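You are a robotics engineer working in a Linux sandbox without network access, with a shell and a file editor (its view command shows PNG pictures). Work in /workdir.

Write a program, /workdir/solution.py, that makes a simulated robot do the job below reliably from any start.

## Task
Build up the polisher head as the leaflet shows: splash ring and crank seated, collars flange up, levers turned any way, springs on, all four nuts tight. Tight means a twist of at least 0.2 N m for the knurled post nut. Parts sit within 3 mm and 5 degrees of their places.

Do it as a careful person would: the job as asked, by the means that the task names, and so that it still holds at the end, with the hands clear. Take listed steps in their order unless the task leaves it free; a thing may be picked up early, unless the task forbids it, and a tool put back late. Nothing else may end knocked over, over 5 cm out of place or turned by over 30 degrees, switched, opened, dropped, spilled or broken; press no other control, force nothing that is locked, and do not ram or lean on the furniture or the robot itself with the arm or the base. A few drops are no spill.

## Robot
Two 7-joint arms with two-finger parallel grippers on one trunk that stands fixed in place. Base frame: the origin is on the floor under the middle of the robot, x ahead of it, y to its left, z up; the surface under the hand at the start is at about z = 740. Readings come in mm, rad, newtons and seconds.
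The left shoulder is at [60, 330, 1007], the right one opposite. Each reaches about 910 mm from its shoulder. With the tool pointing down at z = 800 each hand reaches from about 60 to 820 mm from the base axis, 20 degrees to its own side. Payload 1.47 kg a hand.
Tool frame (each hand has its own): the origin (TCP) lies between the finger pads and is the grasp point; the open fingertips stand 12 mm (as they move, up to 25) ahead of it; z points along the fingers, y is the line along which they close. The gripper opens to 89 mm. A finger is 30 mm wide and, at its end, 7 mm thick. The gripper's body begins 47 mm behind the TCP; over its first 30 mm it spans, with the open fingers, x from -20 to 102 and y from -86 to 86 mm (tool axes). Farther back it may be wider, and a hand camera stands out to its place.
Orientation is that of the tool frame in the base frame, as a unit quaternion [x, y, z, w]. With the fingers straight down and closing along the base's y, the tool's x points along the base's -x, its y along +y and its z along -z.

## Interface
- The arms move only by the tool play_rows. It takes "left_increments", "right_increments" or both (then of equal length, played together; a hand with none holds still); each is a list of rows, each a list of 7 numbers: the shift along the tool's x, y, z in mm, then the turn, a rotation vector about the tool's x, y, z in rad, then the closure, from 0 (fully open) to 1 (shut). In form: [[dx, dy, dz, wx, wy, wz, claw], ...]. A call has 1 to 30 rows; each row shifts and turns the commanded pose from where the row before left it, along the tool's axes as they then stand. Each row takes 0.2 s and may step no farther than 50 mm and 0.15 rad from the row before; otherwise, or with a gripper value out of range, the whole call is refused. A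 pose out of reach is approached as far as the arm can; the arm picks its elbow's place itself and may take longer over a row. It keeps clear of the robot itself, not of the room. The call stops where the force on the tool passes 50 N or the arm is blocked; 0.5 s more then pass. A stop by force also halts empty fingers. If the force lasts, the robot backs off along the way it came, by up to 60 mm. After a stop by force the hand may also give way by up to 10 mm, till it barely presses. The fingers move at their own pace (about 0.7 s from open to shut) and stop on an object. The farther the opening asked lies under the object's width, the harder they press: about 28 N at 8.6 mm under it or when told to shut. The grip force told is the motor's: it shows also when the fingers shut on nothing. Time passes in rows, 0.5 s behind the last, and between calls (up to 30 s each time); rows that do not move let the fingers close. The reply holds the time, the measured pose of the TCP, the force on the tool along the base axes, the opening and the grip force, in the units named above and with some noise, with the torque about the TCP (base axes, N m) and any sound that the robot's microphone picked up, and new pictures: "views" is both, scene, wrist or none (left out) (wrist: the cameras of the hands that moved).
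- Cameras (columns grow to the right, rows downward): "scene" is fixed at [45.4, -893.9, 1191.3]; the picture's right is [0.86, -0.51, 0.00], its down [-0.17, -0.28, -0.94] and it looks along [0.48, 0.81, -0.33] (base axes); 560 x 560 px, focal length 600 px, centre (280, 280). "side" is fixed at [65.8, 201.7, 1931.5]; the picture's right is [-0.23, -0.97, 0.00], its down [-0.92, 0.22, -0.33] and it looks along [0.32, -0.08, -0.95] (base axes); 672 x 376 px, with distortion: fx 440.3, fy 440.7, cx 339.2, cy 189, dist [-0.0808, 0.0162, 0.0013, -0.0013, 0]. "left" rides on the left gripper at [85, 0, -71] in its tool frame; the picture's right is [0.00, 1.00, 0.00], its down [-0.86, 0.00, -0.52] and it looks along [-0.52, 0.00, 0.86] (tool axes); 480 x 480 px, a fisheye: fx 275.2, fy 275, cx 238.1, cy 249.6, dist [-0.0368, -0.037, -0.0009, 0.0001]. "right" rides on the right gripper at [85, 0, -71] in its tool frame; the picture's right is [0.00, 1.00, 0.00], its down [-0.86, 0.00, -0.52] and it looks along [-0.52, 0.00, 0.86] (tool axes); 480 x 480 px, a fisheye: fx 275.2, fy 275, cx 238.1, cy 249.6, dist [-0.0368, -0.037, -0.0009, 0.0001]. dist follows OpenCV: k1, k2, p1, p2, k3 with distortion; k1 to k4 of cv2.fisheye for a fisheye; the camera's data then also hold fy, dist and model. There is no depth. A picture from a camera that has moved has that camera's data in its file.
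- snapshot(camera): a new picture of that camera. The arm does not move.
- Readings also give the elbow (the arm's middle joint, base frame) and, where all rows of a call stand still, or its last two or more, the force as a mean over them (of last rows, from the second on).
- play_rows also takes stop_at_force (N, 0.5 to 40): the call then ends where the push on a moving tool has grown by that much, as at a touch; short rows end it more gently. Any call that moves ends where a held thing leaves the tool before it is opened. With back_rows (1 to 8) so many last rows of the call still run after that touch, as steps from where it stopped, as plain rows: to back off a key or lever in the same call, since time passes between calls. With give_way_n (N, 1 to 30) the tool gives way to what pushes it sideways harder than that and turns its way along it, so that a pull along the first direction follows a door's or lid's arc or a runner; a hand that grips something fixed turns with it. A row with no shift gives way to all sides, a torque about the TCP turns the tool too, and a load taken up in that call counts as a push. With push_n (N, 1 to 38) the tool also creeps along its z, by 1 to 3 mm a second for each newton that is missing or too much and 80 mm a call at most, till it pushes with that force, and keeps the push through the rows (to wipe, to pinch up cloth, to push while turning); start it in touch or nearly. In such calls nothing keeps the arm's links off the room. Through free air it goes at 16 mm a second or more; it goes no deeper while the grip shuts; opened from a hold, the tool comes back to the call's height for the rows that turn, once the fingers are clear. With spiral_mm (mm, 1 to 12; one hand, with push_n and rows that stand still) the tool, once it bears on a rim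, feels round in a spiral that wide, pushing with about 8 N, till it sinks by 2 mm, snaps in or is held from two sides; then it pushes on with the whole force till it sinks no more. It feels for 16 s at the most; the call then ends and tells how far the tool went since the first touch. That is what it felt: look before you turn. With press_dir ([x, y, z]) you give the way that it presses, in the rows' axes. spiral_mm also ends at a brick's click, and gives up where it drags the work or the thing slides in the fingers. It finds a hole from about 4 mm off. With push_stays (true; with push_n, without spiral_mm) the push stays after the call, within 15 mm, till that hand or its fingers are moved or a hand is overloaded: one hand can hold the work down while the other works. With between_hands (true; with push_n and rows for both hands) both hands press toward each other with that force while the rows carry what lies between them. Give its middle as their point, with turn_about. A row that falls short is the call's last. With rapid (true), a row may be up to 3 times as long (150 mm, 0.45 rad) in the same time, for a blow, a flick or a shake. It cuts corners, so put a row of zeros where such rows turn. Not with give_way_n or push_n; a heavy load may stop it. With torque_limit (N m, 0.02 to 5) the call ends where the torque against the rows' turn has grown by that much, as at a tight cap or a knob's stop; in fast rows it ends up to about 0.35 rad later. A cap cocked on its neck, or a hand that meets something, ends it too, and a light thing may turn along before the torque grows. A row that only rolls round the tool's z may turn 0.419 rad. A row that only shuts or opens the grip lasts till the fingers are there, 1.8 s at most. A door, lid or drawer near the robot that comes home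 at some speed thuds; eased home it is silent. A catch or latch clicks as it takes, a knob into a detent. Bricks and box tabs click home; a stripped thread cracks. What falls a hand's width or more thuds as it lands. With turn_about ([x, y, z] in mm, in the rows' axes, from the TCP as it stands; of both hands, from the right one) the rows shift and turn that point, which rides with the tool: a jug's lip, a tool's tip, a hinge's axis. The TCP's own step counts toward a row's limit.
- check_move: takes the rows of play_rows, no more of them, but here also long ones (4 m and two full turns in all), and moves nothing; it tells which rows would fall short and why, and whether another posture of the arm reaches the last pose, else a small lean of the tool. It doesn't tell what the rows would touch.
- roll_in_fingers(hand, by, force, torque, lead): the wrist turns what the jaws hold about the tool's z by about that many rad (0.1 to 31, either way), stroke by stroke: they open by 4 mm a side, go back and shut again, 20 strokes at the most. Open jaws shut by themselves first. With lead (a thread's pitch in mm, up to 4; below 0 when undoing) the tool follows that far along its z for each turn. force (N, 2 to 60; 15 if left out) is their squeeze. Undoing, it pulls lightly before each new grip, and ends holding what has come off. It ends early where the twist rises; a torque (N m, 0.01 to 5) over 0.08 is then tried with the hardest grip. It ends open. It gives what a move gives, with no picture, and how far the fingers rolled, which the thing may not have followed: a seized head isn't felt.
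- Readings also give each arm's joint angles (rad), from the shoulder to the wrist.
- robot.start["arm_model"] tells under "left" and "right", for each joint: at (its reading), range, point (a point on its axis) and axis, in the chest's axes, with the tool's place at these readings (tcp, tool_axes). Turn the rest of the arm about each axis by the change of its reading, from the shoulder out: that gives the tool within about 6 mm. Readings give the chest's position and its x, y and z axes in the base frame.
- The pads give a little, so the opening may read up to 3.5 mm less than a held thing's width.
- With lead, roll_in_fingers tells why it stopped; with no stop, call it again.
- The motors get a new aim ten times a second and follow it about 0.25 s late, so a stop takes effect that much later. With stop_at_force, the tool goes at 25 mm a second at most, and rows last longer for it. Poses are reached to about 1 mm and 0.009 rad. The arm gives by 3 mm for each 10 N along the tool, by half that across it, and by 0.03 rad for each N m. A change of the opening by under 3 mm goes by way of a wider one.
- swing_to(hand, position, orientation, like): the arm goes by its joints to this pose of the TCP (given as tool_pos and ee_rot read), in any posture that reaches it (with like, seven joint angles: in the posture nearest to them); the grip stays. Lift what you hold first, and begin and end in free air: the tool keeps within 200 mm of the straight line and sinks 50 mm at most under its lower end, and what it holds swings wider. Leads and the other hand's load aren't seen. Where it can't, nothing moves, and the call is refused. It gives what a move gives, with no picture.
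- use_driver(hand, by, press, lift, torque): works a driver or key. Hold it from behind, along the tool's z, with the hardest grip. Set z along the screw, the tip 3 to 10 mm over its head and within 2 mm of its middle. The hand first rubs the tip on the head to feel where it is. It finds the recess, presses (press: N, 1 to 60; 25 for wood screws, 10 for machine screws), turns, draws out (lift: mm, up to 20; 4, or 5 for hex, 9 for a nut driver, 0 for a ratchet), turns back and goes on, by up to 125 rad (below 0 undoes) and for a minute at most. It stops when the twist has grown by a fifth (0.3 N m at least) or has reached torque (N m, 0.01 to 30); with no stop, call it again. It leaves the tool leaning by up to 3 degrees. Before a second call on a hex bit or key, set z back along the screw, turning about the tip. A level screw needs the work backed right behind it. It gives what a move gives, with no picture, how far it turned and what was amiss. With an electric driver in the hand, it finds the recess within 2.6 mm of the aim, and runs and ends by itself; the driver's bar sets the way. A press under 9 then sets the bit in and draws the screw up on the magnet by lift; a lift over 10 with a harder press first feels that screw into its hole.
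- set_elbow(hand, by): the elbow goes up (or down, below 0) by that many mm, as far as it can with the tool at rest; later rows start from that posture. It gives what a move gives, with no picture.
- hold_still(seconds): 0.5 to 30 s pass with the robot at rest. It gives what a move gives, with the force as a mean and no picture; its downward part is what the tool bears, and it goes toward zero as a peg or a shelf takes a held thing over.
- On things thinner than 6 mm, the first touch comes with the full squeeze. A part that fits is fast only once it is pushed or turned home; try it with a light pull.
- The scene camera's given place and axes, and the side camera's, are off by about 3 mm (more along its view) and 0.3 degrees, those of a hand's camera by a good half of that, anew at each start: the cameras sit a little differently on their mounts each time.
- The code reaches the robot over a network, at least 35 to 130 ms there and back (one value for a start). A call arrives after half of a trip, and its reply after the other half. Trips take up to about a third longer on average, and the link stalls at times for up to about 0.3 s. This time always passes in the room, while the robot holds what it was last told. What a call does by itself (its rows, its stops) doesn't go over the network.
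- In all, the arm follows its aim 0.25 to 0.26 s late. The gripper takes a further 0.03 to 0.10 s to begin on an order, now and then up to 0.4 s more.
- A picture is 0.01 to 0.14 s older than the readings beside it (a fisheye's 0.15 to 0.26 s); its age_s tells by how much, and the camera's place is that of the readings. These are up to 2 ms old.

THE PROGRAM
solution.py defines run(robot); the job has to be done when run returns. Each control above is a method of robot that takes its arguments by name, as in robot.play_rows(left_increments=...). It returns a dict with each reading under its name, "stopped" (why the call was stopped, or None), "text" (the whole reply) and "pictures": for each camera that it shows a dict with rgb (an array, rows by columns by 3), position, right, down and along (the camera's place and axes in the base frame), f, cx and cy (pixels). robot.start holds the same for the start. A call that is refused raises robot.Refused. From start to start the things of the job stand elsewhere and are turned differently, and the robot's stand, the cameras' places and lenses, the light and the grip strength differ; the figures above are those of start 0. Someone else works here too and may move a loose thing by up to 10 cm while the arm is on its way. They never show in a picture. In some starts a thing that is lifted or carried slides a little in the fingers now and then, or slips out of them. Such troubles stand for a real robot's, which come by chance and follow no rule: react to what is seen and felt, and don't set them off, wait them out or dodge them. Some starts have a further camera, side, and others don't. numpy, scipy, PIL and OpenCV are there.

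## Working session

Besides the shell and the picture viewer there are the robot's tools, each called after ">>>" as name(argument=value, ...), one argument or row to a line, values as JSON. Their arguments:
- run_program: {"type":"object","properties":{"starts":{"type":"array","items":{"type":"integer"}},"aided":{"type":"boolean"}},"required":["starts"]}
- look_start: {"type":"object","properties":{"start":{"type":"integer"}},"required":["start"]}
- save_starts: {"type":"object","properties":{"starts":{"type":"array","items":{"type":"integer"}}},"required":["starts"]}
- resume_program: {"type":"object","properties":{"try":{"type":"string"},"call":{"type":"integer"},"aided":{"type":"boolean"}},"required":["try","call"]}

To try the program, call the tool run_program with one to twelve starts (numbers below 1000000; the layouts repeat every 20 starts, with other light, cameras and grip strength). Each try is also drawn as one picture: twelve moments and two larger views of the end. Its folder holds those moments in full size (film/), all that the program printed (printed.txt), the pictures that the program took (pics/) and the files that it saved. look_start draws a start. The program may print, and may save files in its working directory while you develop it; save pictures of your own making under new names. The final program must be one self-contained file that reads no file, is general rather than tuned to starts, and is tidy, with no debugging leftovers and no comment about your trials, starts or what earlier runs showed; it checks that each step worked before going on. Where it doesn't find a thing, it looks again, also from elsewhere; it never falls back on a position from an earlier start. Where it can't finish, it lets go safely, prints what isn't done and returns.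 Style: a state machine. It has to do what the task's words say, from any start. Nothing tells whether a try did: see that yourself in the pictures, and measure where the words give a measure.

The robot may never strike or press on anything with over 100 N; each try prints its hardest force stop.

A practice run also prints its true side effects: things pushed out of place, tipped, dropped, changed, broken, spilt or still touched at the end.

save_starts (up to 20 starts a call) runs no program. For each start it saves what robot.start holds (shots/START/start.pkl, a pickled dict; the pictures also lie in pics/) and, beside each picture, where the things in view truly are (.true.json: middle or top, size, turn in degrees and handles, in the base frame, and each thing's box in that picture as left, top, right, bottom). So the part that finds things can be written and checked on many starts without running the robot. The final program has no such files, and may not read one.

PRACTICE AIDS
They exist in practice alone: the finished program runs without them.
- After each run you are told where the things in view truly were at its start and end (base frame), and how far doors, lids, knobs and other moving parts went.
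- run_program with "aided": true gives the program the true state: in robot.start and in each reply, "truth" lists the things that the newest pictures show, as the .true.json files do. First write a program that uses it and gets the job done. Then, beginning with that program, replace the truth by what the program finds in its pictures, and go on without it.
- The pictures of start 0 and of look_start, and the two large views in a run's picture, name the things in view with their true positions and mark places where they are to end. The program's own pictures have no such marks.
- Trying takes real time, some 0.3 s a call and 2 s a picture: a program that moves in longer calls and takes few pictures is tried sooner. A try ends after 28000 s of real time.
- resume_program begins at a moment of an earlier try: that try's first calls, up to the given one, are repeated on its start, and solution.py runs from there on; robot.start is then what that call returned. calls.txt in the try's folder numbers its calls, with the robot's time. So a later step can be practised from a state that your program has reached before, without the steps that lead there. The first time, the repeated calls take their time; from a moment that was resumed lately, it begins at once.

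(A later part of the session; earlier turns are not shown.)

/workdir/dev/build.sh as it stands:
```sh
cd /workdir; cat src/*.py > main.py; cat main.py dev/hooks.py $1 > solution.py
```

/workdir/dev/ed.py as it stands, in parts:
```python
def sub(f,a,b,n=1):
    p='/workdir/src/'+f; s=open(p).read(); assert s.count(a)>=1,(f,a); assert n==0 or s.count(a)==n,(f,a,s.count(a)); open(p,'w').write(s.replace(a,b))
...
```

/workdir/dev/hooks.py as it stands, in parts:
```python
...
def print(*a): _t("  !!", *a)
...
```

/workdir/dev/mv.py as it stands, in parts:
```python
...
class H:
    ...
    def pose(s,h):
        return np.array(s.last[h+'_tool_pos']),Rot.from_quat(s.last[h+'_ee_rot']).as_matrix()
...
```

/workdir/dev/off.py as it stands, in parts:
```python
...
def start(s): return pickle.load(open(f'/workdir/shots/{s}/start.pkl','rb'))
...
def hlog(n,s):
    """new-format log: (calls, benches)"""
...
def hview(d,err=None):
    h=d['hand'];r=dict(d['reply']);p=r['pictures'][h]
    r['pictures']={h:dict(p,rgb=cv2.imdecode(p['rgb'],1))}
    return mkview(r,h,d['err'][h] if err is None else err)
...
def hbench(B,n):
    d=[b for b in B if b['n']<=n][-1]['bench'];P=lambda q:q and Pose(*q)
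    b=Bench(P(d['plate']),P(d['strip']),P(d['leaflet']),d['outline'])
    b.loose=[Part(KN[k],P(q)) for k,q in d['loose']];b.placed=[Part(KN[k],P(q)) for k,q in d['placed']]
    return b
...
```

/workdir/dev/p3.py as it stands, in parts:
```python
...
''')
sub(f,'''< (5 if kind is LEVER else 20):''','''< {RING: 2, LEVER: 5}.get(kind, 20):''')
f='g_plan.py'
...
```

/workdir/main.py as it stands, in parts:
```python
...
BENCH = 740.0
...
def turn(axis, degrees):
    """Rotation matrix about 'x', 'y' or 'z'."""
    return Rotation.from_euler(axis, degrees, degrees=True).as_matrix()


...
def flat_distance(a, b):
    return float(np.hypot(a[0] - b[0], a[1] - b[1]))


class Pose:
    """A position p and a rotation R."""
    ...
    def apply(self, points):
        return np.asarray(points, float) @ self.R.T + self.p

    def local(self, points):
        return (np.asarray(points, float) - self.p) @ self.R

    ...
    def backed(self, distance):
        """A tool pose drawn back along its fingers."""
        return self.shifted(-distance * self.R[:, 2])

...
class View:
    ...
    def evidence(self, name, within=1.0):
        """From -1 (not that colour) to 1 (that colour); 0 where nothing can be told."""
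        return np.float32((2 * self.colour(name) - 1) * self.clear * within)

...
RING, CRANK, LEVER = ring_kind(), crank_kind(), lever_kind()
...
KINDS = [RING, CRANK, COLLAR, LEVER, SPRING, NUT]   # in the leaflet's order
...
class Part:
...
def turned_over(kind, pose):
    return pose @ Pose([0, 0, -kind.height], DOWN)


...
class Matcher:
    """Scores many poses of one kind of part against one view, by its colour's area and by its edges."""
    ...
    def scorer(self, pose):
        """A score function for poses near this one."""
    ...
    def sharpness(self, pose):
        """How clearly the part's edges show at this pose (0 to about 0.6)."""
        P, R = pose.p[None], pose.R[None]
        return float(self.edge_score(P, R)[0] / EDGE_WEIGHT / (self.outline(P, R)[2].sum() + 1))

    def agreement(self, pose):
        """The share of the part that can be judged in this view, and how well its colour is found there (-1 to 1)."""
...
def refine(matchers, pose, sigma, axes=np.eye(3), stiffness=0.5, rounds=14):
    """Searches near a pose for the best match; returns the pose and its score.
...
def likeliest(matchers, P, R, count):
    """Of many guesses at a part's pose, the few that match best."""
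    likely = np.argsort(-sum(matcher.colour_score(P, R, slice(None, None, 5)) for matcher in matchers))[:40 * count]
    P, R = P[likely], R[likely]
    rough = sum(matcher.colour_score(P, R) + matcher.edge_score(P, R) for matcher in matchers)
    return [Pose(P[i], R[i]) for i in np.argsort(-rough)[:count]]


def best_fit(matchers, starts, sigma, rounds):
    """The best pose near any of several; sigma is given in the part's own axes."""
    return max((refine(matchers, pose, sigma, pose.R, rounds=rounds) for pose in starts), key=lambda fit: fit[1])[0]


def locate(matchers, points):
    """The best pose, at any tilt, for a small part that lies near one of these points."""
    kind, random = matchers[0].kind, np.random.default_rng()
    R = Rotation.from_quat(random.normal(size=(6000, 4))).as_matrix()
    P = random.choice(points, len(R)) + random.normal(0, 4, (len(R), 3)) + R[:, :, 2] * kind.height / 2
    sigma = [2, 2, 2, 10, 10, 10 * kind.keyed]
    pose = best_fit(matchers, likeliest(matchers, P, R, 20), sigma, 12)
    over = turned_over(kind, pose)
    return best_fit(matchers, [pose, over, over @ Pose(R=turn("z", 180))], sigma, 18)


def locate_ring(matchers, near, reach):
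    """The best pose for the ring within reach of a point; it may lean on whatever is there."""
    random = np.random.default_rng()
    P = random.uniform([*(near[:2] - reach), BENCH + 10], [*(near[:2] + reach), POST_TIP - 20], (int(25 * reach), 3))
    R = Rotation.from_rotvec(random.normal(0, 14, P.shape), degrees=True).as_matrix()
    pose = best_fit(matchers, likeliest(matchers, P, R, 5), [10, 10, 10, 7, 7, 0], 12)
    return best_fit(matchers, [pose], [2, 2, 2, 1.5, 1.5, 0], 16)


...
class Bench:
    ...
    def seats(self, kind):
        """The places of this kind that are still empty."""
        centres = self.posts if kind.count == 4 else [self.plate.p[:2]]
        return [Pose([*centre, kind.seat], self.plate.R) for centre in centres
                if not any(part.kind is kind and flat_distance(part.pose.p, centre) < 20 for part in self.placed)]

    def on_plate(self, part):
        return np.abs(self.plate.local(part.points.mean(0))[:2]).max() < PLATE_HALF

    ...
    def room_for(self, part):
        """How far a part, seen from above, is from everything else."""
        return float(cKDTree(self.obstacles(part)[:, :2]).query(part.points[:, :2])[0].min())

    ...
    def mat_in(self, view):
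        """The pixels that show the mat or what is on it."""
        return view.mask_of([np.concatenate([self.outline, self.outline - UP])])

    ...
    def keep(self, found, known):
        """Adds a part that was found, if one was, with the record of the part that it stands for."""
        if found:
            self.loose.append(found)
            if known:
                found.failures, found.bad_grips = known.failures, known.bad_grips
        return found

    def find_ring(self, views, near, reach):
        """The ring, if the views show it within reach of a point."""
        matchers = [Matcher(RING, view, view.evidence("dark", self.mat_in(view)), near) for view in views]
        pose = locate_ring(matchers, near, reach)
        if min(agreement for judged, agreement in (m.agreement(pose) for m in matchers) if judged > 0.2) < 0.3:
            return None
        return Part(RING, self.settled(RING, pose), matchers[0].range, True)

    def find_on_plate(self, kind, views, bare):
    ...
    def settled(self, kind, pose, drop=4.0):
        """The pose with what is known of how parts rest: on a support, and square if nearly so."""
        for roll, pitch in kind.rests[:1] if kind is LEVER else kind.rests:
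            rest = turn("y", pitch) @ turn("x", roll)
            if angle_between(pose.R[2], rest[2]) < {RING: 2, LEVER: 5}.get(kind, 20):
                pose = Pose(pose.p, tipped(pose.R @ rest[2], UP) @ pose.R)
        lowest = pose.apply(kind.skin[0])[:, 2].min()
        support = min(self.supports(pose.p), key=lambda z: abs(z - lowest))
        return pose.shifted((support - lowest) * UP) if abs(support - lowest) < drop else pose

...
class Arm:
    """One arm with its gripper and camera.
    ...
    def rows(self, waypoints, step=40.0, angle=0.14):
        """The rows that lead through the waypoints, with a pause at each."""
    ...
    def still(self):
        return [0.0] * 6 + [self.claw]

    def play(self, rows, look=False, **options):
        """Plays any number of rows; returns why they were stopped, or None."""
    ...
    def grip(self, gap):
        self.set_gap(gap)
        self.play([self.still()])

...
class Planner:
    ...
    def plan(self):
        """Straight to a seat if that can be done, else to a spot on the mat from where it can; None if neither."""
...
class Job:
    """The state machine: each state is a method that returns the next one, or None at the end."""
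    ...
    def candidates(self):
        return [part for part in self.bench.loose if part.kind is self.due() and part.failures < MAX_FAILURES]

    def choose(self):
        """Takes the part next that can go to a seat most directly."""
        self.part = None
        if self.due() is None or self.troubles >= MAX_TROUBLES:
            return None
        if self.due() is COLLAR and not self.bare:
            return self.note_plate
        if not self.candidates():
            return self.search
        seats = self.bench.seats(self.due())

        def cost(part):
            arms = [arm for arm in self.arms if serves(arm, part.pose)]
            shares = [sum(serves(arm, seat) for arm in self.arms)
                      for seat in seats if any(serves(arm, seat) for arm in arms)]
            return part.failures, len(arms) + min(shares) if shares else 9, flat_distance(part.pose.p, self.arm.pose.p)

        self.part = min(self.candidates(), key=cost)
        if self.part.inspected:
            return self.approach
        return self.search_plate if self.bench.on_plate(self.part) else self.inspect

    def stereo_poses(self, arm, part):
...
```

```bash
cd /workdir; sh dev/build.sh; cat > dev/t44.py <<'EOF'
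from off import *
import time
def tot(ms,p): return sum(m.scorer(p)(p.p[None],p.R[None])[0] for m in ms)
for s in range(140,152):
    C,B=hlog(29,s); b=hbench(B,999)
    V=[hview(c) for c in C if c['state']=='plate' and c['reply']['pictures']]
    V0=[hview(c) for c in C if c['state']=='bare' and c['reply']['pictures']]
    T=[t for c in C if c['state'] in('plate','wide') for t in c['reply'].get('truth',[]) if 'splash' in t['name']][-1]
    b0=hbench(B,B[0]['n']); r0=[p for p in b0.loose if p.kind is RING][0]
    print(s,'room at start %.0f'%b0.room_for(r0), 'ring',r0.pose.p,'plate',b.plate.p)
    for name,vs in (('drop',V),('bare',V0)):
        ms=[Matcher(RING, v, v.evidence("dark", b.mat_in(v)), b.plate.p) for v in vs]
        p=locate_ring(ms,b.plate.p,203.)
        f,fs=refine(ms,Pose([*p.p[:2],BENCH+16]),[10,10,0,0,0,0])
        ref=T['centre'] if name=='drop' else r0.pose.apply([0,0,-8])
        print('  ',name,p.apply([0,0,-8])-ref,'tilt %.1f'%p.tilt,T['tilt'] if name=='drop' else 0,'score %.0f flat %.0f'%(tot(ms,p),fs),np.array([m.agreement(p) for m in ms]).ravel(),np.array([m.sharpness(p) for m in ms]))
EOF
cd dev; python3 t44.py
```

```text
140 room at start 67 ring [460.24 384.16 756.  ] plate [472.52  70.43 786.  ]
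   drop [-0.27  1.3  -1.17] tilt 2.9 0 score 16399 flat 15404 [1.   0.39 1.   0.55 0.62 0.89] [0.33 0.35 0.27]
   bare [-207.76 -163.9    61.14] tilt 40.1 0 score 608 flat -193 [0. 0. 0. 0. 0. 0.] [ 0.19 -0.07  0.15]
141 room at start 20 ring [590.64 277.7  756.  ] plate [522.03  20.69 786.  ]
   drop [ 0.03  0.52 -0.96] tilt 28.6 28 score 63077 flat 18969 [0.95 0.94 1.   0.96 0.96 0.99] [0.39 0.42 0.35]
   bare [-309.11 -408.01   71.67] tilt 34.4 0 score 532 flat -316 [0. 0. 0. 0. 0. 0.] [ 0.14 -0.06  0.15]
142 room at start 60 ring [534.5  346.11 756.  ] plate [472.62  70.29 786.  ]
   drop [ 1.28  0.22 -1.  ] tilt 28.4 28 score 58589 flat 15513 [0.95 0.9  1.   0.95 0.93 0.94] [0.39 0.43 0.41]
   bare [-265.26 -109.92  101.6 ] tilt 49.9 0 score 574 flat 180 [ 0. -1.  0.  0.  0.  0.] [0.04 0.3  0.  ]
143 room at start 35 ring [544.06 270.04 756.  ] plate [472.14 -29.9  786.  ]
   drop [-0.55  0.03 -1.15] tilt 16.1 16 score 21327 flat 11612 [0.67 0.93 1.   0.76 0.77 0.7 ] [0.32 0.4  0.37]
   bare [-311.62 -500.88   86.97] tilt 9.0 0 score 610 flat 18 [0. 0. 0. 0. 0. 0.] [0.2  0.12 0.  ]
144 room at start 58 ring [698.5  219.87 756.  ] plate [521.36 -29.5  786.  ]
   drop [-0.48  0.26  0.16] tilt 16.6 16 score 20526 flat 11397 [0.66 0.92 0.99 0.8  0.68 0.69] [0.33 0.38 0.37]
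   bare [-0.09  0.43 -2.44] tilt 5.7 0 score 8573 flat 8372 [0.42 0.79 0.6  0.76 0.54 0.67] [0.25 0.28 0.34]
145 room at start 49 ring [630.43 216.57 756.  ] plate [422.82 -29.9  786.  ]
   drop [ 0.09  0.98 -2.12] tilt 21.8 22 score 36543 flat 20475 [1.   0.96 1.   0.94 0.93 0.91] [0.35 0.38 0.41]
   bare [-3.15 -2.02 -4.28] tilt 14.1 0 score 6956 flat 6551 [0.41 0.84 0.5  0.86 0.46 0.85] [0.21 0.22 0.26]
146 room at start 28 ring [549.2  473.61 756.  ] plate [422.11 219.47 786.  ]
   drop [ 0.31 -0.33 -1.11] tilt 3.6 0 score 8962 flat 8073 [ 0.97  0.28  1.   -0.09  0.61  0.67] [0.35 0.33 0.34]
   bare [-416.27 -122.73   54.52] tilt 58.5 0 score 1196 flat 800 [0. 0. 0. 0. 0. 0.] [0.07 0.22 0.28]
147 room at start 29 ring [557.51 240.91 756.  ] plate [421.88 -30.28 786.  ]
   drop [-0.65  0.21 -0.7 ] tilt 6.1 5 score 45190 flat 20342 [1.   0.82 1.   0.78 0.97 0.94] [0.41 0.43 0.42]
   bare [-369.01  -72.08  126.52] tilt 48.9 0 score 571 flat -116 [0. 0. 0. 0. 0. 0.] [0.  0.4 0.1]
148 room at start 79 ring [628.66 298.48 756.  ] plate [471.53  20.31 786.  ]
   drop [-0.61 -0.31 -0.01] tilt 2.3 0 score 15443 flat 15056 [0.75 0.41 0.96 0.61 0.59 0.87] [0.36 0.39 0.37]
   bare [-364.88  -89.06  121.56] tilt 44.2 0 score 580 flat -152 [0. 0. 0. 0. 0. 0.] [0.27 0.09 0.  ]
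149 room at start 41 ring [572.89 253.57 756.  ] plate [472.39 -29.05 786.  ]
   drop [-0.17  0.79 -0.92] tilt 17.6 18 score 28768 flat 15453 [0.77 0.97 1.   0.84 0.99 0.88] [0.36 0.4  0.41]
   bare [-336.41 -481.97  113.95] tilt 18.0 0 score 517 flat 203 [0. 0. 0. 0. 0. 0.] [ 0.26 -0.03  0.  ]
150 room at start 44 ring [495.98 217.67 756.  ] plate [421.78 -30.65 786.  ]
   drop [-247.2   -84.64   56.41] tilt 53.7 0 score 293 flat -478 [ 0.   -1.    0.01 -1.    0.01 -1.  ] [0.11 0.12 0.25]
   bare [-281.37 -451.16   97.5 ] tilt 44.3 0 score 724 flat -227 [ 0.   -0.98  0.    0.    0.    0.  ] [0.27 0.12 0.  ]
151 room at start 46 ring [533.51 321.53 756.  ] plate [472.49  70.47 786.  ]
   drop [ 0.05  1.43 -1.76] tilt 9.4 8 score 55053 flat 25261 [1.   0.99 1.   0.93 1.   0.96] [0.45 0.45 0.35]
   bare [-297.89  -71.79   89.55] tilt 11.6 0 score 556 flat -39 [0. 0. 0. 0. 0. 0.] [ 0.12  0.23 -0.04]
```

```bash
cd /workdir; cat dev/ed.py; cat > dev/p4.py <<'EOF'
from ed import *
sub('d_parts','''    """The best pose near any of several; sigma is given in the part's own axes."""
    return max((refine(matchers, pose, sigma, pose.R, rounds=rounds) for pose in starts), key=lambda fit: fit[1])[0]
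''','''    """The best pose near any of several, and its score; sigma is given in the part's own axes."""
    return max((refine(matchers, pose, sigma, pose.R, rounds=rounds) for pose in starts), key=lambda fit: fit[1])
''')
sub('d_parts','''    pose = best_fit(matchers, likeliest(matchers, P, R, 20), sigma, 12)
    over = turned_over(kind, pose)
    return best_fit(matchers, [pose, over, over @ Pose(R=turn("z", 180))], sigma, 18)
''','''    pose, _ = best_fit(matchers, likeliest(matchers, P, R, 20), sigma, 12)
    over = turned_over(kind, pose)
    return best_fit(matchers, [pose, over, over @ Pose(R=turn("z", 180))], sigma, 18)[0]
''')
sub('d_parts','''    """The best pose for the ring within reach of a point; it may lean on whatever is there."""''',
'''    """The pose of the ring, flat on the mat or leaning on something, within reach of a point; None if it is not there."""''')
sub('d_parts','''    pose = best_fit(matchers, likeliest(matchers, P, R, 5), [10, 10, 10, 7, 7, 0], 12)
    return best_fit(matchers, [pose], [2, 2, 2, 1.5, 1.5, 0], 16)
''','''    pose, _ = best_fit(matchers, likeliest(matchers, P, R, 5), [10, 10, 10, 7, 7, 0], 12)
    pose, score = best_fit(matchers, [pose], [2, 2, 2, 1.5, 1.5, 0], 16)
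    flat, flat_score = best_fit(matchers, [Pose([*pose.p[:2], BENCH + RING.height])], [10, 10, 0, 0, 0, 0], 14)
    if score < 0.06 * np.pi * RING.radius ** 2 * len(matchers):
        return None
    return flat if flat_score > 0.75 * score else pose
''')
sub('d_parts','''"""The pose of the ring, flat on the mat or leaning on something, within reach of a point; None if it is not there."""''','''"""The ring's pose, flat on the mat or leaning on something; None if it is not within reach of a point."""''')
sub('e_bench','''        if min(agreement for judged, agreement in (m.agreement(pose) for m in matchers) if judged > 0.2) < 0.3:
            return None
        return Part(RING, self.settled(RING, pose), matchers[0].range, True)
''','''        return pose and Part(RING, pose, 0.0, True)
''')
sub('e_bench','''{RING: 2, LEVER: 5}.get(kind, 20):''','''(5 if kind is LEVER else 20):''')
sub('e_bench','''        """Adds a part that was found, if one was, with the record of the part that it stands for."""
        if found:
            self.loose.append(found)
''','''        """Adds a part, if one was found, in place of whatever seemed to be there; it takes over a known one's record."""
        if found:
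            self.loose = [part for part in self.loose if flat_distance(part.pose.p, found.pose.p) > found.kind.radius]
            self.loose.append(found)
''')
sub('e_bench','''"""Adds a part, if one was found, in place of whatever seemed to be there; it takes over a known one's record."""''','''"""Adds a part, if one was found, in place of what seemed to be there; it takes over a known one's record."""''')
sub('h_job','''        self.part = min(self.candidates(), key=cost)
        if self.part.inspected:
            return self.approach
        return self.search_plate if self.bench.on_plate(self.part) else self.inspect
''','''        self.part = part = min(self.candidates(), key=cost)
        if part.kind is RING and part.failures < 1 and self.bench.room_for(part) > 12:
            part.inspected = True   # with nothing to lean on it lies flat
        if part.inspected:
            return self.approach
        return self.search_plate if self.bench.on_plate(part) else self.inspect
''')
EOF
cd dev; python3 p4.py; cd ..
cat > dev/x8.py <<'EOF'

# ---- stress: the ring falls over the plate, the crank slides to its pin; ends after the crank (dev only)
_X = dict(armed=False, drops=0, pin=True)
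_carry, _play, _grasp, _move = Job.carry, Arm.play, Job.grasp, Arm.move
def _carry2(self):
    _X["armed"], _X["job"] = self.part.kind is RING and self.plan.seats and _X["drops"] < 2 and not self.bench.on_plate(self.part), self
    try: return _carry(self)
    finally: _X["armed"] = False
_carry2.__name__ = "carry"
def _play2(self, rows, look=False, **options):
    if not _X["armed"] or options: return _play(self, rows, look, **options)
    _X["armed"] = False
    plate, poses = _X["job"].bench.plate, [self.pose]
    for r in rows: poses.append(poses[-1] @ Pose(r[:3], Rotation.from_rotvec(r[3:6]).as_matrix()))
    d = [np.abs(plate.local((p @ _X["job"].held).p)[:2]).max() for p in poses]
    want = _X["rng"].uniform(10, 190)
    k = next((i for i in range(len(d)) if d[i] < want and poses[i].p[2] > 880), None)
    if k is None or k > 27: return _play(self, rows, look, **options)
    _X["drops"] += 1
    claw = float(np.clip(1 - (self.gap + 14) / self.OPEN, 0, 1))
    _play(self, [r if i < k - 2 else r[:6] + [claw] for i, r in enumerate(rows[:k + 3])])
    self.play([self.still()[:6] + [claw]] * 4); self.grip(0)
    print("DROP", want, (poses[k] @ _X["job"].held).p)
    return "dropped"
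def _grasp2(self):
    if self.part.kind is CRANK and _X["pin"]:
        def mv(arm, *w, **k):
            if k.get("step") == 8.0 and _X["pin"]:
                _X["pin"] = False
                arm.grip(66); _move(arm, arm.pose.backed(9), step=5.0); arm.grip(0); print("PIN", arm.gap)
            return _move(arm, *w, **k)
        Arm.move = mv
    try: return _grasp(self)
    finally: Arm.move = _move
_grasp2.__name__ = "grasp"
Job.carry, Arm.play, Job.grasp = _carry2, _play2, _grasp2
Job.due = lambda self: next((kind for kind in KINDS[:2] if self.bench.seats(kind)), None)
_run0 = run
def run(robot):
    _X["rng"] = np.random.default_rng(int(abs(robot.start["left_tool_pos"][0] * 10)))
    _run0(robot)
EOF
sh dev/build.sh dev/x8.py; python3 dev/lint.py; python3 -c "import solution" ; rm -f trace.txt log.pkl; cat dev/dr.py dev/st.sh dev/tr.sh
```

```text
def sub(f,a,b,n=1):
    p='/workdir/src/'+f; s=open(p).read(); assert s.count(a)>=1,(f,a); assert n==0 or s.count(a)==n,(f,a,s.count(a)); open(p,'w').write(s.replace(a,b))
def between(f,a,b,new):
    p='/workdir/src/'+f; s=open(p).read(); i=s.index(a); j=s.index(b,i+1) if b else len(s); open(p,'w').write(s[:i]+new+s[j:])
unused local explain mask 936
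unused local explain mask 937
2181 lines; 0 over 120 max 120
import sys,glob,re
# dr.py run: per start, messages other than routine ones
for f in sorted(glob.glob('/workdir/runs/%03d_start*'%int(sys.argv[1]))):
    n=0;out=[];drops=0;last=None
    for l in open(f+'/trace.txt'):
        m=re.match(r'    (\d+) ',l)
        if m: n=int(m[1])
        if l.startswith('Traceback'): out.append('CRASH')
        if '!!' not in l: continue
        l=l.split('!! ')[1].strip()
        if l.startswith('DROP'): drops+=1;last=(n,l);continue
        if 'is in place' in l or 'aim: dropped' in l: continue
        l=re.sub(r'the (left|right) hand did not get to its aim: stopped in row \d+ \((left|right) hand\): ','',l)[:int(sys.argv[2]) if len(sys.argv)>2 else 60]
        if out and out[-1][1]==l: out[-1][2]+=1
        else: out.append([n,l,1])
    print('==',f.split('start')[-1],drops,'drops; last',last)
    for o in out[-12:]: print('   ',*o)
#!/bin/sh
# st.sh run start [from to]: states only
awk -v a=${3:-0} -v b=${4:-99999} '/^    [0-9]/{n=$1} n>=a&&n<=b&&!/^    [0-9]/&&!/^(choose|grasp|  held|  cpu|put_aside|set_down|carry)/{print n, $0}' /workdir/runs/$(printf %03d $1)_start$2/trace.txt | sed 's/  */ /g; s/\. / /g' | cut -c1-${5:-130}
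#!/bin/sh
# tr.sh run start from to  (call numbers)
f=/workdir/runs/$(printf %03d $1)_start$2/trace.txt
awk -v a=$3 -v b=$4 '/^    [0-9]/{n=$1} n>=a&&n<=b' $f | sed "s/, / /g; s/  */ /g; s/'//g; s/stop_at_force/saf/; s/stopped in row/SR/; s/ (left hand)//; s/ (right hand)//; s/the force on the tool changed by as much.*/touch/; s/ j7 / j/" | cut -c1-${5:-150}Traceback (most recent call last):
  File "/workdir/dev/p4.py", line 2, in <module>
    sub('d_parts','''    """The best pose near any of several; sigma is given in the part's own axes."""
    ~~~^^^^^^^^^^^^^^^^^^^^^^^^^^^^^^^^^^^^^^^^^^^^^^^^^^^^^^^^^^^^^^^^^^^^^^^^^^^^^^^^^^^^^^^^^^^^^^^^^
        return max((refine(matchers, pose, sigma, pose.R, rounds=rounds) for pose in starts), key=lambda fit: fit[1])[0]
        ^^^^^^^^^^^^^^^^^^^^^^^^^^^^^^^^^^^^^^^^^^^^^^^^^^^^^^^^^^^^^^^^^^^^^^^^^^^^^^^^^^^^^^^^^^^^^^^^^^^^^^^^^^^^^^^^
    ''','''    """The best pose near any of several, and its score; sigma is given in the part's own axes."""
    ^^^^^^^^^^^^^^^^^^^^^^^^^^^^^^^^^^^^^^^^^^^^^^^^^^^^^^^^^^^^^^^^^^^^^^^^^^^^^^^^^^^^^^^^^^^^^^^^^^^^^^^^^
        return max((refine(matchers, pose, sigma, pose.R, rounds=rounds) for pose in starts), key=lambda fit: fit[1])
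        ^^^^^^^^^^^^^^^^^^^^^^^^^^^^^^^^^^^^^^^^^^^^^^^^^^^^^^^^^^^^^^^^^^^^^^^^^^^^^^^^^^^^^^^^^^^^^^^^^^^^^^^^^^^^^
    ''')
    ^^^^
  File "/workdir/dev/ed.py", line 2, in sub
    p='/workdir/src/'+f; s=open(p).read(); assert s.count(a)>=1,(f,a); assert n==0 or s.count(a)==n,(f,a,s.count(a)); open(p,'w').write(s.replace(a,b))
                           ~~~~^^^
FileNotFoundError: [Errno 2] No such file or directory: '/workdir/src/d_parts'
```

```bash
cd /workdir; sed -i "s#p='/workdir/src/'+f;#p='/workdir/src/'+f.removesuffix('.py')+'.py';#" dev/ed.py; cd dev; python3 p4.py; cd ..; sh dev/build.sh dev/x8.py; python3 dev/lint.py; python3 -c "import solution" ; rm -f trace.txt log.pkl
```

```text
unused local explain mask 940
unused local explain mask 941
2186 lines; 0 over 120 max 120
```

>>> run_program(
  starts=[160,161,162,163,164,165,166,167,169,171],
)

```text
start 160: the program ran to its end; ended at 263 s after 106 calls; force stops 0; side effects: none; picture: runs/030_start160/film.png
truly, at the start (base frame, mm): splash ring middle [459.0, 384.0, 748.0], turned 77.0 degrees; orbit crank middle [526.0, 575.0, 753.0], turned 32.0 degrees; post collar middle [287.0, 389.0, 755.0], turned -12.0 degrees; loose clamp lever middle [699.0, -215.0, 751.0], turned 150.0 degrees; pressure spring middle [324.0, 149.0, 749.0], turned 165.0 degrees; post collar middle [305.0, 206.0, 755.0], turned -178.0 degrees; loose clamp lever middle [304.0, -58.0, 751.0], turned -82.0 degrees; pressure spring middle [287.0, 58.0, 749.0], turned -119.0 degrees; post collar middle [299.0, 453.0, 755.0], turned 6.0 degrees; loose clamp lever middle [394.0, -275.0, 751.0], turned -95.0 degrees; pressure spring middle [623.0, -148.0, 749.0], turned 5.0 degrees; post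 collar middle [297.0, 295.0, 755.0], turned -155.0 degrees; loose clamp lever middle [584.0, -432.0, 751.0], turned -35.0 degrees; pressure spring middle [446.0, -139.0, 749.0], turned 173.0 degrees; knurled post nut middle [366.0, -127.0, 748.0], turned 147.0 degrees; knurled post nut middle [484.0, -344.0, 748.0], turned -100.0 degrees
truly, at the end (base frame, mm): splash ring middle [473.0, 70.0, 794.0], turned 94.0 degrees; orbit crank middle [472.0, 70.0, 805.0], turned -89.0 degrees; post collar middle [287.0, 389.0, 755.0], turned -12.0 degrees; loose clamp lever middle [699.0, -215.0, 751.0], turned 150.0 degrees; pressure spring middle [324.0, 149.0, 749.0], turned 165.0 degrees; post collar middle [305.0, 206.0, 755.0], turned -178.0 degrees; loose clamp lever middle [304.0, -58.0, 751.0], turned -82.0 degrees; pressure spring middle [287.0, 58.0, 749.0], turned -119.0 degrees; post collar middle [299.0, 453.0, 755.0], turned 6.0 degrees; loose clamp lever middle [394.0, -275.0, 751.0], turned -95.0 degrees; pressure spring middle [623.0, -148.0, 749.0], turned 5.0 degrees; post collar middle [297.0, 295.0, 755.0], turned -155.0 degrees; loose clamp lever middle [584.0, -432.0, 751.0], turned -35.0 degrees; pressure spring middle [446.0, -139.0, 749.0], turned 173.0 degrees; knurled post nut middle [366.0, -127.0, 748.0], turned 147.0 degrees; knurled post nut middle [484.0, -344.0, 748.0], turned -100.0 degrees

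start 161: the program ran to its end; ended at 364 s after 141 calls; force stops 0; side effects: none; picture: runs/030_start161/film.png
truly, at the start (base frame, mm): splash ring middle [590.0, 277.0, 748.0], turned -92.0 degrees; orbit crank middle [418.0, 445.0, 753.0], turned 144.0 degrees; post collar middle [402.0, 341.0, 755.0], turned -157.0 degrees; loose clamp lever middle [691.0, -248.0, 751.0], turned 25.0 degrees; pressure spring middle [369.0, -219.0, 749.0], turned 88.0 degrees; post collar middle [596.0, 475.0, 755.0], turned 34.0 degrees; loose clamp lever middle [352.0, -36.0, 751.0], turned -81.0 degrees; pressure spring middle [354.0, -117.0, 749.0], turned 60.0 degrees; post collar middle [372.0, 219.0, 755.0], turned -5.0 degrees; loose clamp lever middle [486.0, -414.0, 751.0], turned 21.0 degrees; pressure spring middle [681.0, -28.0, 749.0], turned 16.0 degrees; post collar middle [463.0, 267.0, 755.0], turned -85.0 degrees; loose clamp lever middle [498.0, -311.0, 751.0], turned 155.0 degrees; pressure spring middle [453.0, -235.0, 749.0], turned -108.0 degrees; knurled post nut middle [375.0, -410.0, 748.0], turned 61.0 degrees; knurled post nut middle [368.0, 90.0, 748.0], turned -79.0 degrees
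truly, at the end (base frame, mm): splash ring middle [522.0, 21.0, 794.0], turned -151.0 degrees; orbit crank middle [522.0, 20.0, 805.0], turned -90.0 degrees; post collar middle [402.0, 341.0, 755.0], turned -157.0 degrees; loose clamp lever middle [691.0, -248.0, 751.0], turned 25.0 degrees; pressure spring middle [369.0, -219.0, 749.0], turned 88.0 degrees; post collar middle [596.0, 475.0, 755.0], turned 34.0 degrees; loose clamp lever middle [352.0, -36.0, 751.0], turned -81.0 degrees; pressure spring middle [354.0, -117.0, 749.0], turned 60.0 degrees; post collar middle [372.0, 219.0, 755.0], turned -5.0 degrees; loose clamp lever middle [486.0, -414.0, 751.0], turned 21.0 degrees; pressure spring middle [681.0, -28.0, 749.0], turned 16.0 degrees; post collar middle [463.0, 267.0, 755.0], turned -85.0 degrees; loose clamp lever middle [498.0, -311.0, 751.0], turned 155.0 degrees; pressure spring middle [453.0, -235.0, 749.0], turned -108.0 degrees; knurled post nut middle [375.0, -410.0, 748.0], turned 61.0 degrees; knurled post nut middle [368.0, 90.0, 748.0], turned -79.0 degrees

start 162: the program ran to its end; ended at 243 s after 100 calls; force stops 0; side effects: none; picture: runs/030_start162/film.png
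truly, at the start (base frame, mm): splash ring middle [534.0, 346.0, 748.0], turned 5.0 degrees; orbit crank middle [356.0, 363.0, 753.0], turned 39.0 degrees; post collar middle [357.0, 230.0, 755.0], turned 59.0 degrees; loose clamp lever middle [649.0, -41.0, 751.0], turned -91.0 degrees; pressure spring middle [572.0, -92.0, 749.0], turned 111.0 degrees; post collar middle [295.0, 137.0, 755.0], turned 176.0 degrees; loose clamp lever middle [544.0, -182.0, 764.0], turned -2.0 degrees; pressure spring middle [286.0, -66.0, 749.0], turned -16.0 degrees; post collar middle [429.0, 541.0, 755.0], turned -75.0 degrees; loose clamp lever middle [673.0, -273.0, 751.0], turned 160.0 degrees; pressure spring middle [445.0, -81.0, 749.0], turned -78.0 degrees; post collar middle [506.0, 575.0, 755.0], turned 88.0 degrees; loose clamp lever middle [743.0, -369.0, 751.0], turned -91.0 degrees; pressure spring middle [357.0, -89.0, 749.0], turned -62.0 degrees; knurled post nut middle [388.0, -434.0, 748.0], turned 115.0 degrees; knurled post nut middle [459.0, -307.0, 748.0], turned -95.0 degrees
truly, at the end (base frame, mm): splash ring middle [473.0, 70.0, 794.0], turned -30.0 degrees; orbit crank middle [472.0, 70.0, 805.0], turned -93.0 degrees; post collar middle [357.0, 230.0, 755.0], turned 59.0 degrees; loose clamp lever middle [649.0, -41.0, 751.0], turned -91.0 degrees; pressure spring middle [572.0, -92.0, 749.0], turned 111.0 degrees; post collar middle [295.0, 137.0, 755.0], turned 176.0 degrees; loose clamp lever middle [544.0, -182.0, 764.0], turned -2.0 degrees; pressure spring middle [286.0, -66.0, 749.0], turned -16.0 degrees; post collar middle [429.0, 541.0, 755.0], turned -75.0 degrees; loose clamp lever middle [673.0, -273.0, 751.0], turned 160.0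 degrees; pressure spring middle [445.0, -81.0, 749.0], turned -78.0 degrees; post collar middle [506.0, 575.0, 755.0], turned 88.0 degrees; loose clamp lever middle [743.0, -369.0, 751.0], turned -91.0 degrees; pressure spring middle [357.0, -89.0, 749.0], turned -62.0 degrees; knurled post nut middle [388.0, -434.0, 748.0], turned 115.0 degrees; knurled post nut middle [459.0, -307.0, 748.0], turned -95.0 degrees

start 163: the program ran to its end; ended at 189 s after 99 calls; force stops 1, the hardest at 50 N; side effects: none; picture: runs/030_start163/film.png
truly, at the start (base frame, mm): splash ring middle [543.0, 270.0, 748.0], turned -171.0 degrees; orbit crank middle [391.0, 274.0, 753.0], turned -88.0 degrees; post collar middle [291.0, 380.0, 755.0], turned 169.0 degrees; loose clamp lever middle [375.0, -185.0, 751.0], turned 177.0 degrees; pressure spring middle [395.0, -379.0, 749.0], turned 98.0 degrees; post collar middle [313.0, 214.0, 755.0], turned -160.0 degrees; loose clamp lever middle [317.0, -413.0, 751.0], turned -30.0 degrees; pressure spring middle [653.0, -150.0, 749.0], turned -95.0 degrees; post collar middle [576.0, 484.0, 755.0], turned -29.0 degrees; loose clamp lever middle [515.0, -319.0, 763.0], turned 4.0 degrees; pressure spring middle [749.0, -391.0, 749.0], turned 20.0 degrees; post collar middle [492.0, 499.0, 755.0], turned 6.0 degrees; loose clamp lever middle [389.0, -566.0, 751.0], turned -90.0 degrees; pressure spring middle [480.0, -479.0, 749.0], turned 21.0 degrees; knurled post nut middle [575.0, -204.0, 748.0], turned 138.0 degrees; knurled post nut middle [621.0, -272.0, 748.0], turned -165.0 degrees
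truly, at the end (base frame, mm): splash ring middle [473.0, -29.0, 794.0], turned -152.0 degrees; orbit crank middle [472.0, -30.0, 805.0], turned -88.0 degrees; post collar middle [291.0, 380.0, 755.0], turned 169.0 degrees; loose clamp lever middle [375.0, -185.0, 751.0], turned 177.0 degrees; pressure spring middle [395.0, -379.0, 749.0], turned 98.0 degrees; post collar middle [313.0, 214.0, 755.0], turned -160.0 degrees; loose clamp lever middle [317.0, -413.0, 751.0], turned -30.0 degrees; pressure spring middle [653.0, -150.0, 749.0], turned -95.0 degrees; post collar middle [576.0, 484.0, 755.0], turned -29.0 degrees; loose clamp lever middle [515.0, -319.0, 763.0], turned 4.0 degrees; pressure spring middle [749.0, -391.0, 749.0], turned 20.0 degrees; post collar middle [492.0, 499.0, 755.0], turned 6.0 degrees; loose clamp lever middle [389.0, -566.0, 751.0], turned -90.0 degrees; pressure spring middle [480.0, -479.0, 749.0], turned 21.0 degrees; knurled post nut middle [575.0, -204.0, 748.0], turned 138.0 degrees; knurled post nut middle [621.0, -272.0, 748.0], turned -165.0 degrees

start 164: the program ran to its end; ended at 198 s after 97 calls; force stops 0; side effects: none; picture: runs/030_start164/film.png
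truly, at the start (base frame, mm): splash ring middle [699.0, 220.0, 748.0], turned -66.0 degrees; orbit crank middle [640.0, 454.0, 753.0], turned -51.0 degrees; post collar middle [369.0, 19.0, 755.0], turned -98.0 degrees; loose clamp lever middle [675.0, -356.0, 751.0], turned 38.0 degrees; pressure spring middle [415.0, -216.0, 749.0], turned 109.0 degrees; post collar middle [386.0, 128.0, 755.0], turned -103.0 degrees; loose clamp lever middle [647.0, -225.0, 751.0], turned 70.0 degrees; pressure spring middle [392.0, -468.0, 749.0], turned -19.0 degrees; post collar middle [390.0, 336.0, 755.0], turned -2.0 degrees; loose clamp lever middle [594.0, -515.0, 751.0], turned 61.0 degrees; pressure spring middle [684.0, -512.0, 749.0], turned -40.0 degrees; post collar middle [490.0, 210.0, 755.0], turned -27.0 degrees; loose clamp lever middle [385.0, -352.0, 751.0], turned -102.0 degrees; pressure spring middle [494.0, -231.0, 749.0], turned 122.0 degrees; knurled post nut middle [372.0, -220.0, 748.0], turned -174.0 degrees; knurled post nut middle [365.0, -114.0, 748.0], turned -6.0 degrees
truly, at the end (base frame, mm): splash ring middle [523.0, -30.0, 794.0], turned -19.0 degrees; orbit crank middle [522.0, -30.0, 805.0], turned -91.0 degrees; post collar middle [369.0, 19.0, 755.0], turned -98.0 degrees; loose clamp lever middle [675.0, -356.0, 751.0], turned 38.0 degrees; pressure spring middle [415.0, -216.0, 749.0], turned 109.0 degrees; post collar middle [386.0, 128.0, 755.0], turned -103.0 degrees; loose clamp lever middle [647.0, -225.0, 751.0], turned 70.0 degrees; pressure spring middle [392.0, -468.0, 749.0], turned -19.0 degrees; post collar middle [390.0, 336.0, 755.0], turned -2.0 degrees; loose clamp lever middle [594.0, -515.0, 751.0], turned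 61.0 degrees; pressure spring middle [684.0, -512.0, 749.0], turned -40.0 degrees; post collar middle [490.0, 210.0, 755.0], turned -27.0 degrees; loose clamp lever middle [385.0, -352.0, 751.0], turned -102.0 degrees; pressure spring middle [494.0, -231.0, 749.0], turned 122.0 degrees; knurled post nut middle [372.0, -220.0, 748.0], turned -174.0 degrees; knurled post nut middle [365.0, -114.0, 748.0], turned -6.0 degrees

start 165: the program ran to its end; ended at 287 s after 121 calls; force stops 1, the hardest at 50 N; side effects: none; picture: runs/030_start165/film.png
truly, at the start (base frame, mm): splash ring middle [630.0, 217.0, 748.0], turned 162.0 degrees; orbit crank middle [325.0, 469.0, 753.0], turned 155.0 degrees; post collar middle [331.0, 203.0, 755.0], turned -155.0 degrees; loose clamp lever middle [543.0, -259.0, 751.0], turned 170.0 degrees; pressure spring middle [596.0, 71.0, 749.0], turned 80.0 degrees; post collar middle [243.0, 179.0, 755.0], turned 54.0 degrees; loose clamp lever middle [558.0, -341.0, 751.0], turned 60.0 degrees; pressure spring middle [607.0, -164.0, 749.0], turned -78.0 degrees; post collar middle [370.0, 342.0, 755.0], turned -153.0 degrees; loose clamp lever middle [237.0, -401.0, 751.0], turned -93.0 degrees; pressure spring middle [343.0, -233.0, 749.0], turned 148.0 degrees; post collar middle [346.0, 130.0, 755.0], turned -88.0 degrees; loose clamp lever middle [362.0, -397.0, 751.0], turned -152.0 degrees; pressure spring middle [344.0, -462.0, 749.0], turned 57.0 degrees; knurled post nut middle [269.0, 111.0, 748.0], turned -122.0 degrees; knurled post nut middle [249.0, 20.0, 748.0], turned 111.0 degrees
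truly, at the end (base frame, mm): splash ring middle [423.0, -31.0, 794.0], turned 117.0 degrees; orbit crank middle [422.0, -30.0, 805.0], turned -92.0 degrees; post collar middle [331.0, 203.0, 755.0], turned -155.0 degrees; loose clamp lever middle [543.0, -259.0, 751.0], turned 170.0 degrees; pressure spring middle [596.0, 71.0, 749.0], turned 80.0 degrees; post collar middle [243.0, 179.0, 755.0], turned 54.0 degrees; loose clamp lever middle [558.0, -341.0, 751.0], turned 60.0 degrees; pressure spring middle [607.0, -164.0, 749.0], turned -78.0 degrees; post collar middle [370.0, 342.0, 755.0], turned -153.0 degrees; loose clamp lever middle [237.0, -401.0, 751.0], turned -93.0 degrees; pressure spring middle [343.0, -233.0, 749.0], turned 148.0 degrees; post collar middle [346.0, 130.0, 755.0], turned -88.0 degrees; loose clamp lever middle [362.0, -397.0, 751.0], turned -152.0 degrees; pressure spring middle [344.0, -462.0, 749.0], turned 57.0 degrees; knurled post nut middle [269.0, 111.0, 748.0], turned -122.0 degrees; knurled post nut middle [249.0, 20.0, 748.0], turned 111.0 degrees

start 166: the program ran to its end; ended at 201 s after 101 calls; force stops 0; side effects: none; picture: runs/030_start166/film.png
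truly, at the start (base frame, mm): splash ring middle [549.0, 475.0, 748.0], turned 91.0 degrees; orbit crank middle [350.0, 627.0, 753.0], turned -167.0 degrees; post collar middle [267.0, 479.0, 755.0], turned -72.0 degrees; loose clamp lever middle [259.0, 43.0, 751.0], turned -74.0 degrees; pressure spring middle [239.0, -27.0, 749.0], turned 167.0 degrees; post collar middle [545.0, 681.0, 755.0], turned 7.0 degrees; loose clamp lever middle [494.0, -32.0, 764.0], turned -2.0 degrees; pressure spring middle [375.0, -111.0, 749.0], turned 138.0 degrees; post collar middle [414.0, 519.0, 755.0], turned 0.0 degrees; loose clamp lever middle [464.0, -271.0, 751.0], turned 80.0 degrees; pressure spring middle [414.0, 71.0, 749.0], turned 4.0 degrees; post collar middle [490.0, 616.0, 755.0], turned -124.0 degrees; loose clamp lever middle [573.0, -268.0, 751.0], turned 143.0 degrees; pressure spring middle [250.0, -102.0, 749.0], turned -107.0 degrees; knurled post nut middle [608.0, 197.0, 748.0], turned 101.0 degrees; knurled post nut middle [336.0, 51.0, 748.0], turned 55.0 degrees
truly, at the end (base frame, mm): splash ring middle [421.0, 220.0, 794.0], turned 115.0 degrees; orbit crank middle [422.0, 220.0, 805.0], turned -90.0 degrees; post collar middle [267.0, 479.0, 755.0], turned -72.0 degrees; loose clamp lever middle [259.0, 43.0, 751.0], turned -74.0 degrees; pressure spring middle [239.0, -27.0, 749.0], turned 167.0 degrees; post collar middle [545.0, 681.0, 755.0], turned 7.0 degrees; loose clamp lever middle [494.0, -32.0, 764.0], turned -2.0 degrees; pressure spring middle [375.0, -111.0, 749.0], turned 138.0 degrees; post collar middle [412.0, 529.0, 755.0], turned 1.0 degrees; loose clamp lever middle [464.0, -271.0, 751.0], turned 80.0 degrees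; pressure spring middle [414.0, 71.0, 749.0], turned 4.0 degrees; post collar middle [490.0, 616.0, 755.0], turned -124.0 degrees; loose clamp lever middle [573.0, -268.0, 751.0], turned 143.0 degrees; pressure spring middle [250.0, -102.0, 749.0], turned -107.0 degrees; knurled post nut middle [608.0, 197.0, 748.0], turned 101.0 degrees; knurled post nut middle [336.0, 51.0, 748.0], turned 55.0 degrees

start 167: the program ran to its end; ended at 243 s after 101 calls; force stops 0; side effects: none; picture: runs/030_start167/film.png
truly, at the start (base frame, mm): splash ring middle [558.0, 240.0, 748.0], turned -8.0 degrees; orbit crank middle [537.0, 402.0, 753.0], turned -112.0 degrees; post collar middle [354.0, 277.0, 755.0], turned 129.0 degrees; loose clamp lever middle [334.0, -284.0, 751.0], turned 136.0 degrees; pressure spring middle [268.0, -284.0, 749.0], turned -100.0 degrees; post collar middle [270.0, 286.0, 755.0], turned -88.0 degrees; loose clamp lever middle [347.0, -513.0, 751.0], turned 75.0 degrees; pressure spring middle [277.0, -82.0, 749.0], turned 176.0 degrees; post collar middle [286.0, 353.0, 755.0], turned 138.0 degrees; loose clamp lever middle [521.0, -263.0, 757.0], turned 3.0 degrees; pressure spring middle [599.0, -273.0, 749.0], turned 141.0 degrees; post collar middle [246.0, 464.0, 755.0], turned 67.0 degrees; loose clamp lever middle [574.0, -405.0, 751.0], turned 147.0 degrees; pressure spring middle [386.0, -182.0, 749.0], turned -29.0 degrees; knurled post nut middle [245.0, -217.0, 748.0], turned 98.0 degrees; knurled post nut middle [332.0, -180.0, 748.0], turned -122.0 degrees
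truly, at the end (base frame, mm): splash ring middle [421.0, -30.0, 794.0], turned -66.0 degrees; orbit crank middle [422.0, -30.0, 805.0], turned -92.0 degrees; post collar middle [354.0, 277.0, 755.0], turned 129.0 degrees; loose clamp lever middle [334.0, -284.0, 751.0], turned 136.0 degrees; pressure spring middle [268.0, -284.0, 749.0], turned -100.0 degrees; post collar middle [270.0, 286.0, 755.0], turned -88.0 degrees; loose clamp lever middle [347.0, -513.0, 751.0], turned 75.0 degrees; pressure spring middle [277.0, -82.0, 749.0], turned 176.0 degrees; post collar middle [286.0, 353.0, 755.0], turned 138.0 degrees; loose clamp lever middle [521.0, -263.0, 757.0], turned 3.0 degrees; pressure spring middle [599.0, -273.0, 749.0], turned 141.0 degrees; post collar middle [246.0, 464.0, 755.0], turned 67.0 degrees; loose clamp lever middle [574.0, -405.0, 751.0], turned 147.0 degrees; pressure spring middle [386.0, -182.0, 749.0], turned -29.0 degrees; knurled post nut middle [245.0, -217.0, 748.0], turned 98.0 degrees; knurled post nut middle [332.0, -180.0, 748.0], turned -122.0 degrees

start 169: the program ran to its end; ended at 261 s after 104 calls; force stops 0; side effects: none; picture: runs/030_start169/film.png
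truly, at the start (base frame, mm): splash ring middle [573.0, 252.0, 748.0], turned -80.0 degrees; orbit crank middle [417.0, 427.0, 753.0], turned -29.0 degrees; post collar middle [420.0, -202.0, 755.0], turned -47.0 degrees; loose clamp lever middle [466.0, -336.0, 751.0], turned 45.0 degrees; pressure spring middle [340.0, -288.0, 749.0], turned -98.0 degrees; post collar middle [290.0, -48.0, 755.0], turned -92.0 degrees; loose clamp lever middle [420.0, -471.0, 751.0], turned 122.0 degrees; pressure spring middle [696.0, -317.0, 749.0], turned -35.0 degrees; post collar middle [333.0, 407.0, 755.0], turned 60.0 degrees; loose clamp lever middle [737.0, -442.0, 751.0], turned -115.0 degrees; pressure spring middle [304.0, -430.0, 749.0], turned -41.0 degrees; post collar middle [368.0, 188.0, 755.0], turned -128.0 degrees; loose clamp lever middle [652.0, -437.0, 751.0], turned 85.0 degrees; pressure spring middle [359.0, -213.0, 749.0], turned 100.0 degrees; knurled post nut middle [666.0, -152.0, 748.0], turned -154.0 degrees; knurled post nut middle [417.0, -570.0, 748.0], turned 27.0 degrees
truly, at the end (base frame, mm): splash ring middle [471.0, -30.0, 794.0], turned -98.0 degrees; orbit crank middle [472.0, -30.0, 805.0], turned -88.0 degrees; post collar middle [420.0, -202.0, 755.0], turned -47.0 degrees; loose clamp lever middle [466.0, -336.0, 751.0], turned 45.0 degrees; pressure spring middle [340.0, -288.0, 749.0], turned -98.0 degrees; post collar middle [290.0, -48.0, 755.0], turned -92.0 degrees; loose clamp lever middle [420.0, -471.0, 751.0], turned 122.0 degrees; pressure spring middle [696.0, -317.0, 749.0], turned -35.0 degrees; post collar middle [333.0, 407.0, 755.0], turned 60.0 degrees; loose clamp lever middle [737.0, -442.0, 751.0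], turned -115.0 degrees; pressure spring middle [304.0, -430.0, 749.0], turned -41.0 degrees; post collar middle [368.0, 188.0, 755.0], turned -128.0 degrees; loose clamp lever middle [652.0, -437.0, 751.0], turned 85.0 degrees; pressure spring middle [359.0, -213.0, 749.0], turned 100.0 degrees; knurled post nut middle [666.0, -152.0, 748.0], turned -154.0 degrees; knurled post nut middle [417.0, -570.0, 748.0], turned 27.0 degrees

start 171: the program ran to its end; ended at 201 s after 100 calls; force stops 0; side effects: none; picture: runs/030_start171/film.png
truly, at the start (base frame, mm): splash ring middle [533.0, 322.0, 748.0], turned 101.0 degrees; orbit crank middle [546.0, 535.0, 753.0], turned -160.0 degrees; post collar middle [381.0, 395.0, 755.0], turned 27.0 degrees; loose clamp lever middle [399.0, -255.0, 751.0], turned -13.0 degrees; pressure spring middle [603.0, -85.0, 749.0], turned 92.0 degrees; post collar middle [375.0, 494.0, 755.0], turned 10.0 degrees; loose clamp lever middle [539.0, -234.0, 763.0], turned 175.0 degrees; pressure spring middle [296.0, -151.0, 749.0], turned -173.0 degrees; post collar middle [470.0, 527.0, 755.0], turned -91.0 degrees; loose clamp lever middle [491.0, -443.0, 751.0], turned -75.0 degrees; pressure spring middle [474.0, -76.0, 749.0], turned 178.0 degrees; post collar middle [295.0, 241.0, 755.0], turned -33.0 degrees; loose clamp lever middle [679.0, -347.0, 751.0], turned -141.0 degrees; pressure spring middle [287.0, 21.0, 749.0], turned -12.0 degrees; knurled post nut middle [421.0, -433.0, 748.0], turned -18.0 degrees; knurled post nut middle [392.0, -312.0, 748.0], turned -115.0 degrees
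truly, at the end (base frame, mm): splash ring middle [472.0, 71.0, 794.0], turned 119.0 degrees; orbit crank middle [472.0, 70.0, 805.0], turned -91.0 degrees; post collar middle [381.0, 395.0, 755.0], turned 27.0 degrees; loose clamp lever middle [399.0, -255.0, 751.0], turned -13.0 degrees; pressure spring middle [603.0, -85.0, 749.0], turned 92.0 degrees; post collar middle [375.0, 494.0, 755.0], turned 10.0 degrees; loose clamp lever middle [539.0, -234.0, 763.0], turned 175.0 degrees; pressure spring middle [296.0, -151.0, 749.0], turned -173.0 degrees; post collar middle [470.0, 527.0, 755.0], turned -91.0 degrees; loose clamp lever middle [491.0, -443.0, 751.0], turned -75.0 degrees; pressure spring middle [474.0, -76.0, 749.0], turned 178.0 degrees; post collar middle [295.0, 241.0, 755.0], turned -33.0 degrees; loose clamp lever middle [679.0, -347.0, 751.0], turned -141.0 degrees; pressure spring middle [287.0, 21.0, 749.0], turned -12.0 degrees; knurled post nut middle [421.0, -433.0, 748.0], turned -18.0 degrees; knurled post nut middle [392.0, -312.0, 748.0], turned -115.0 degrees
```

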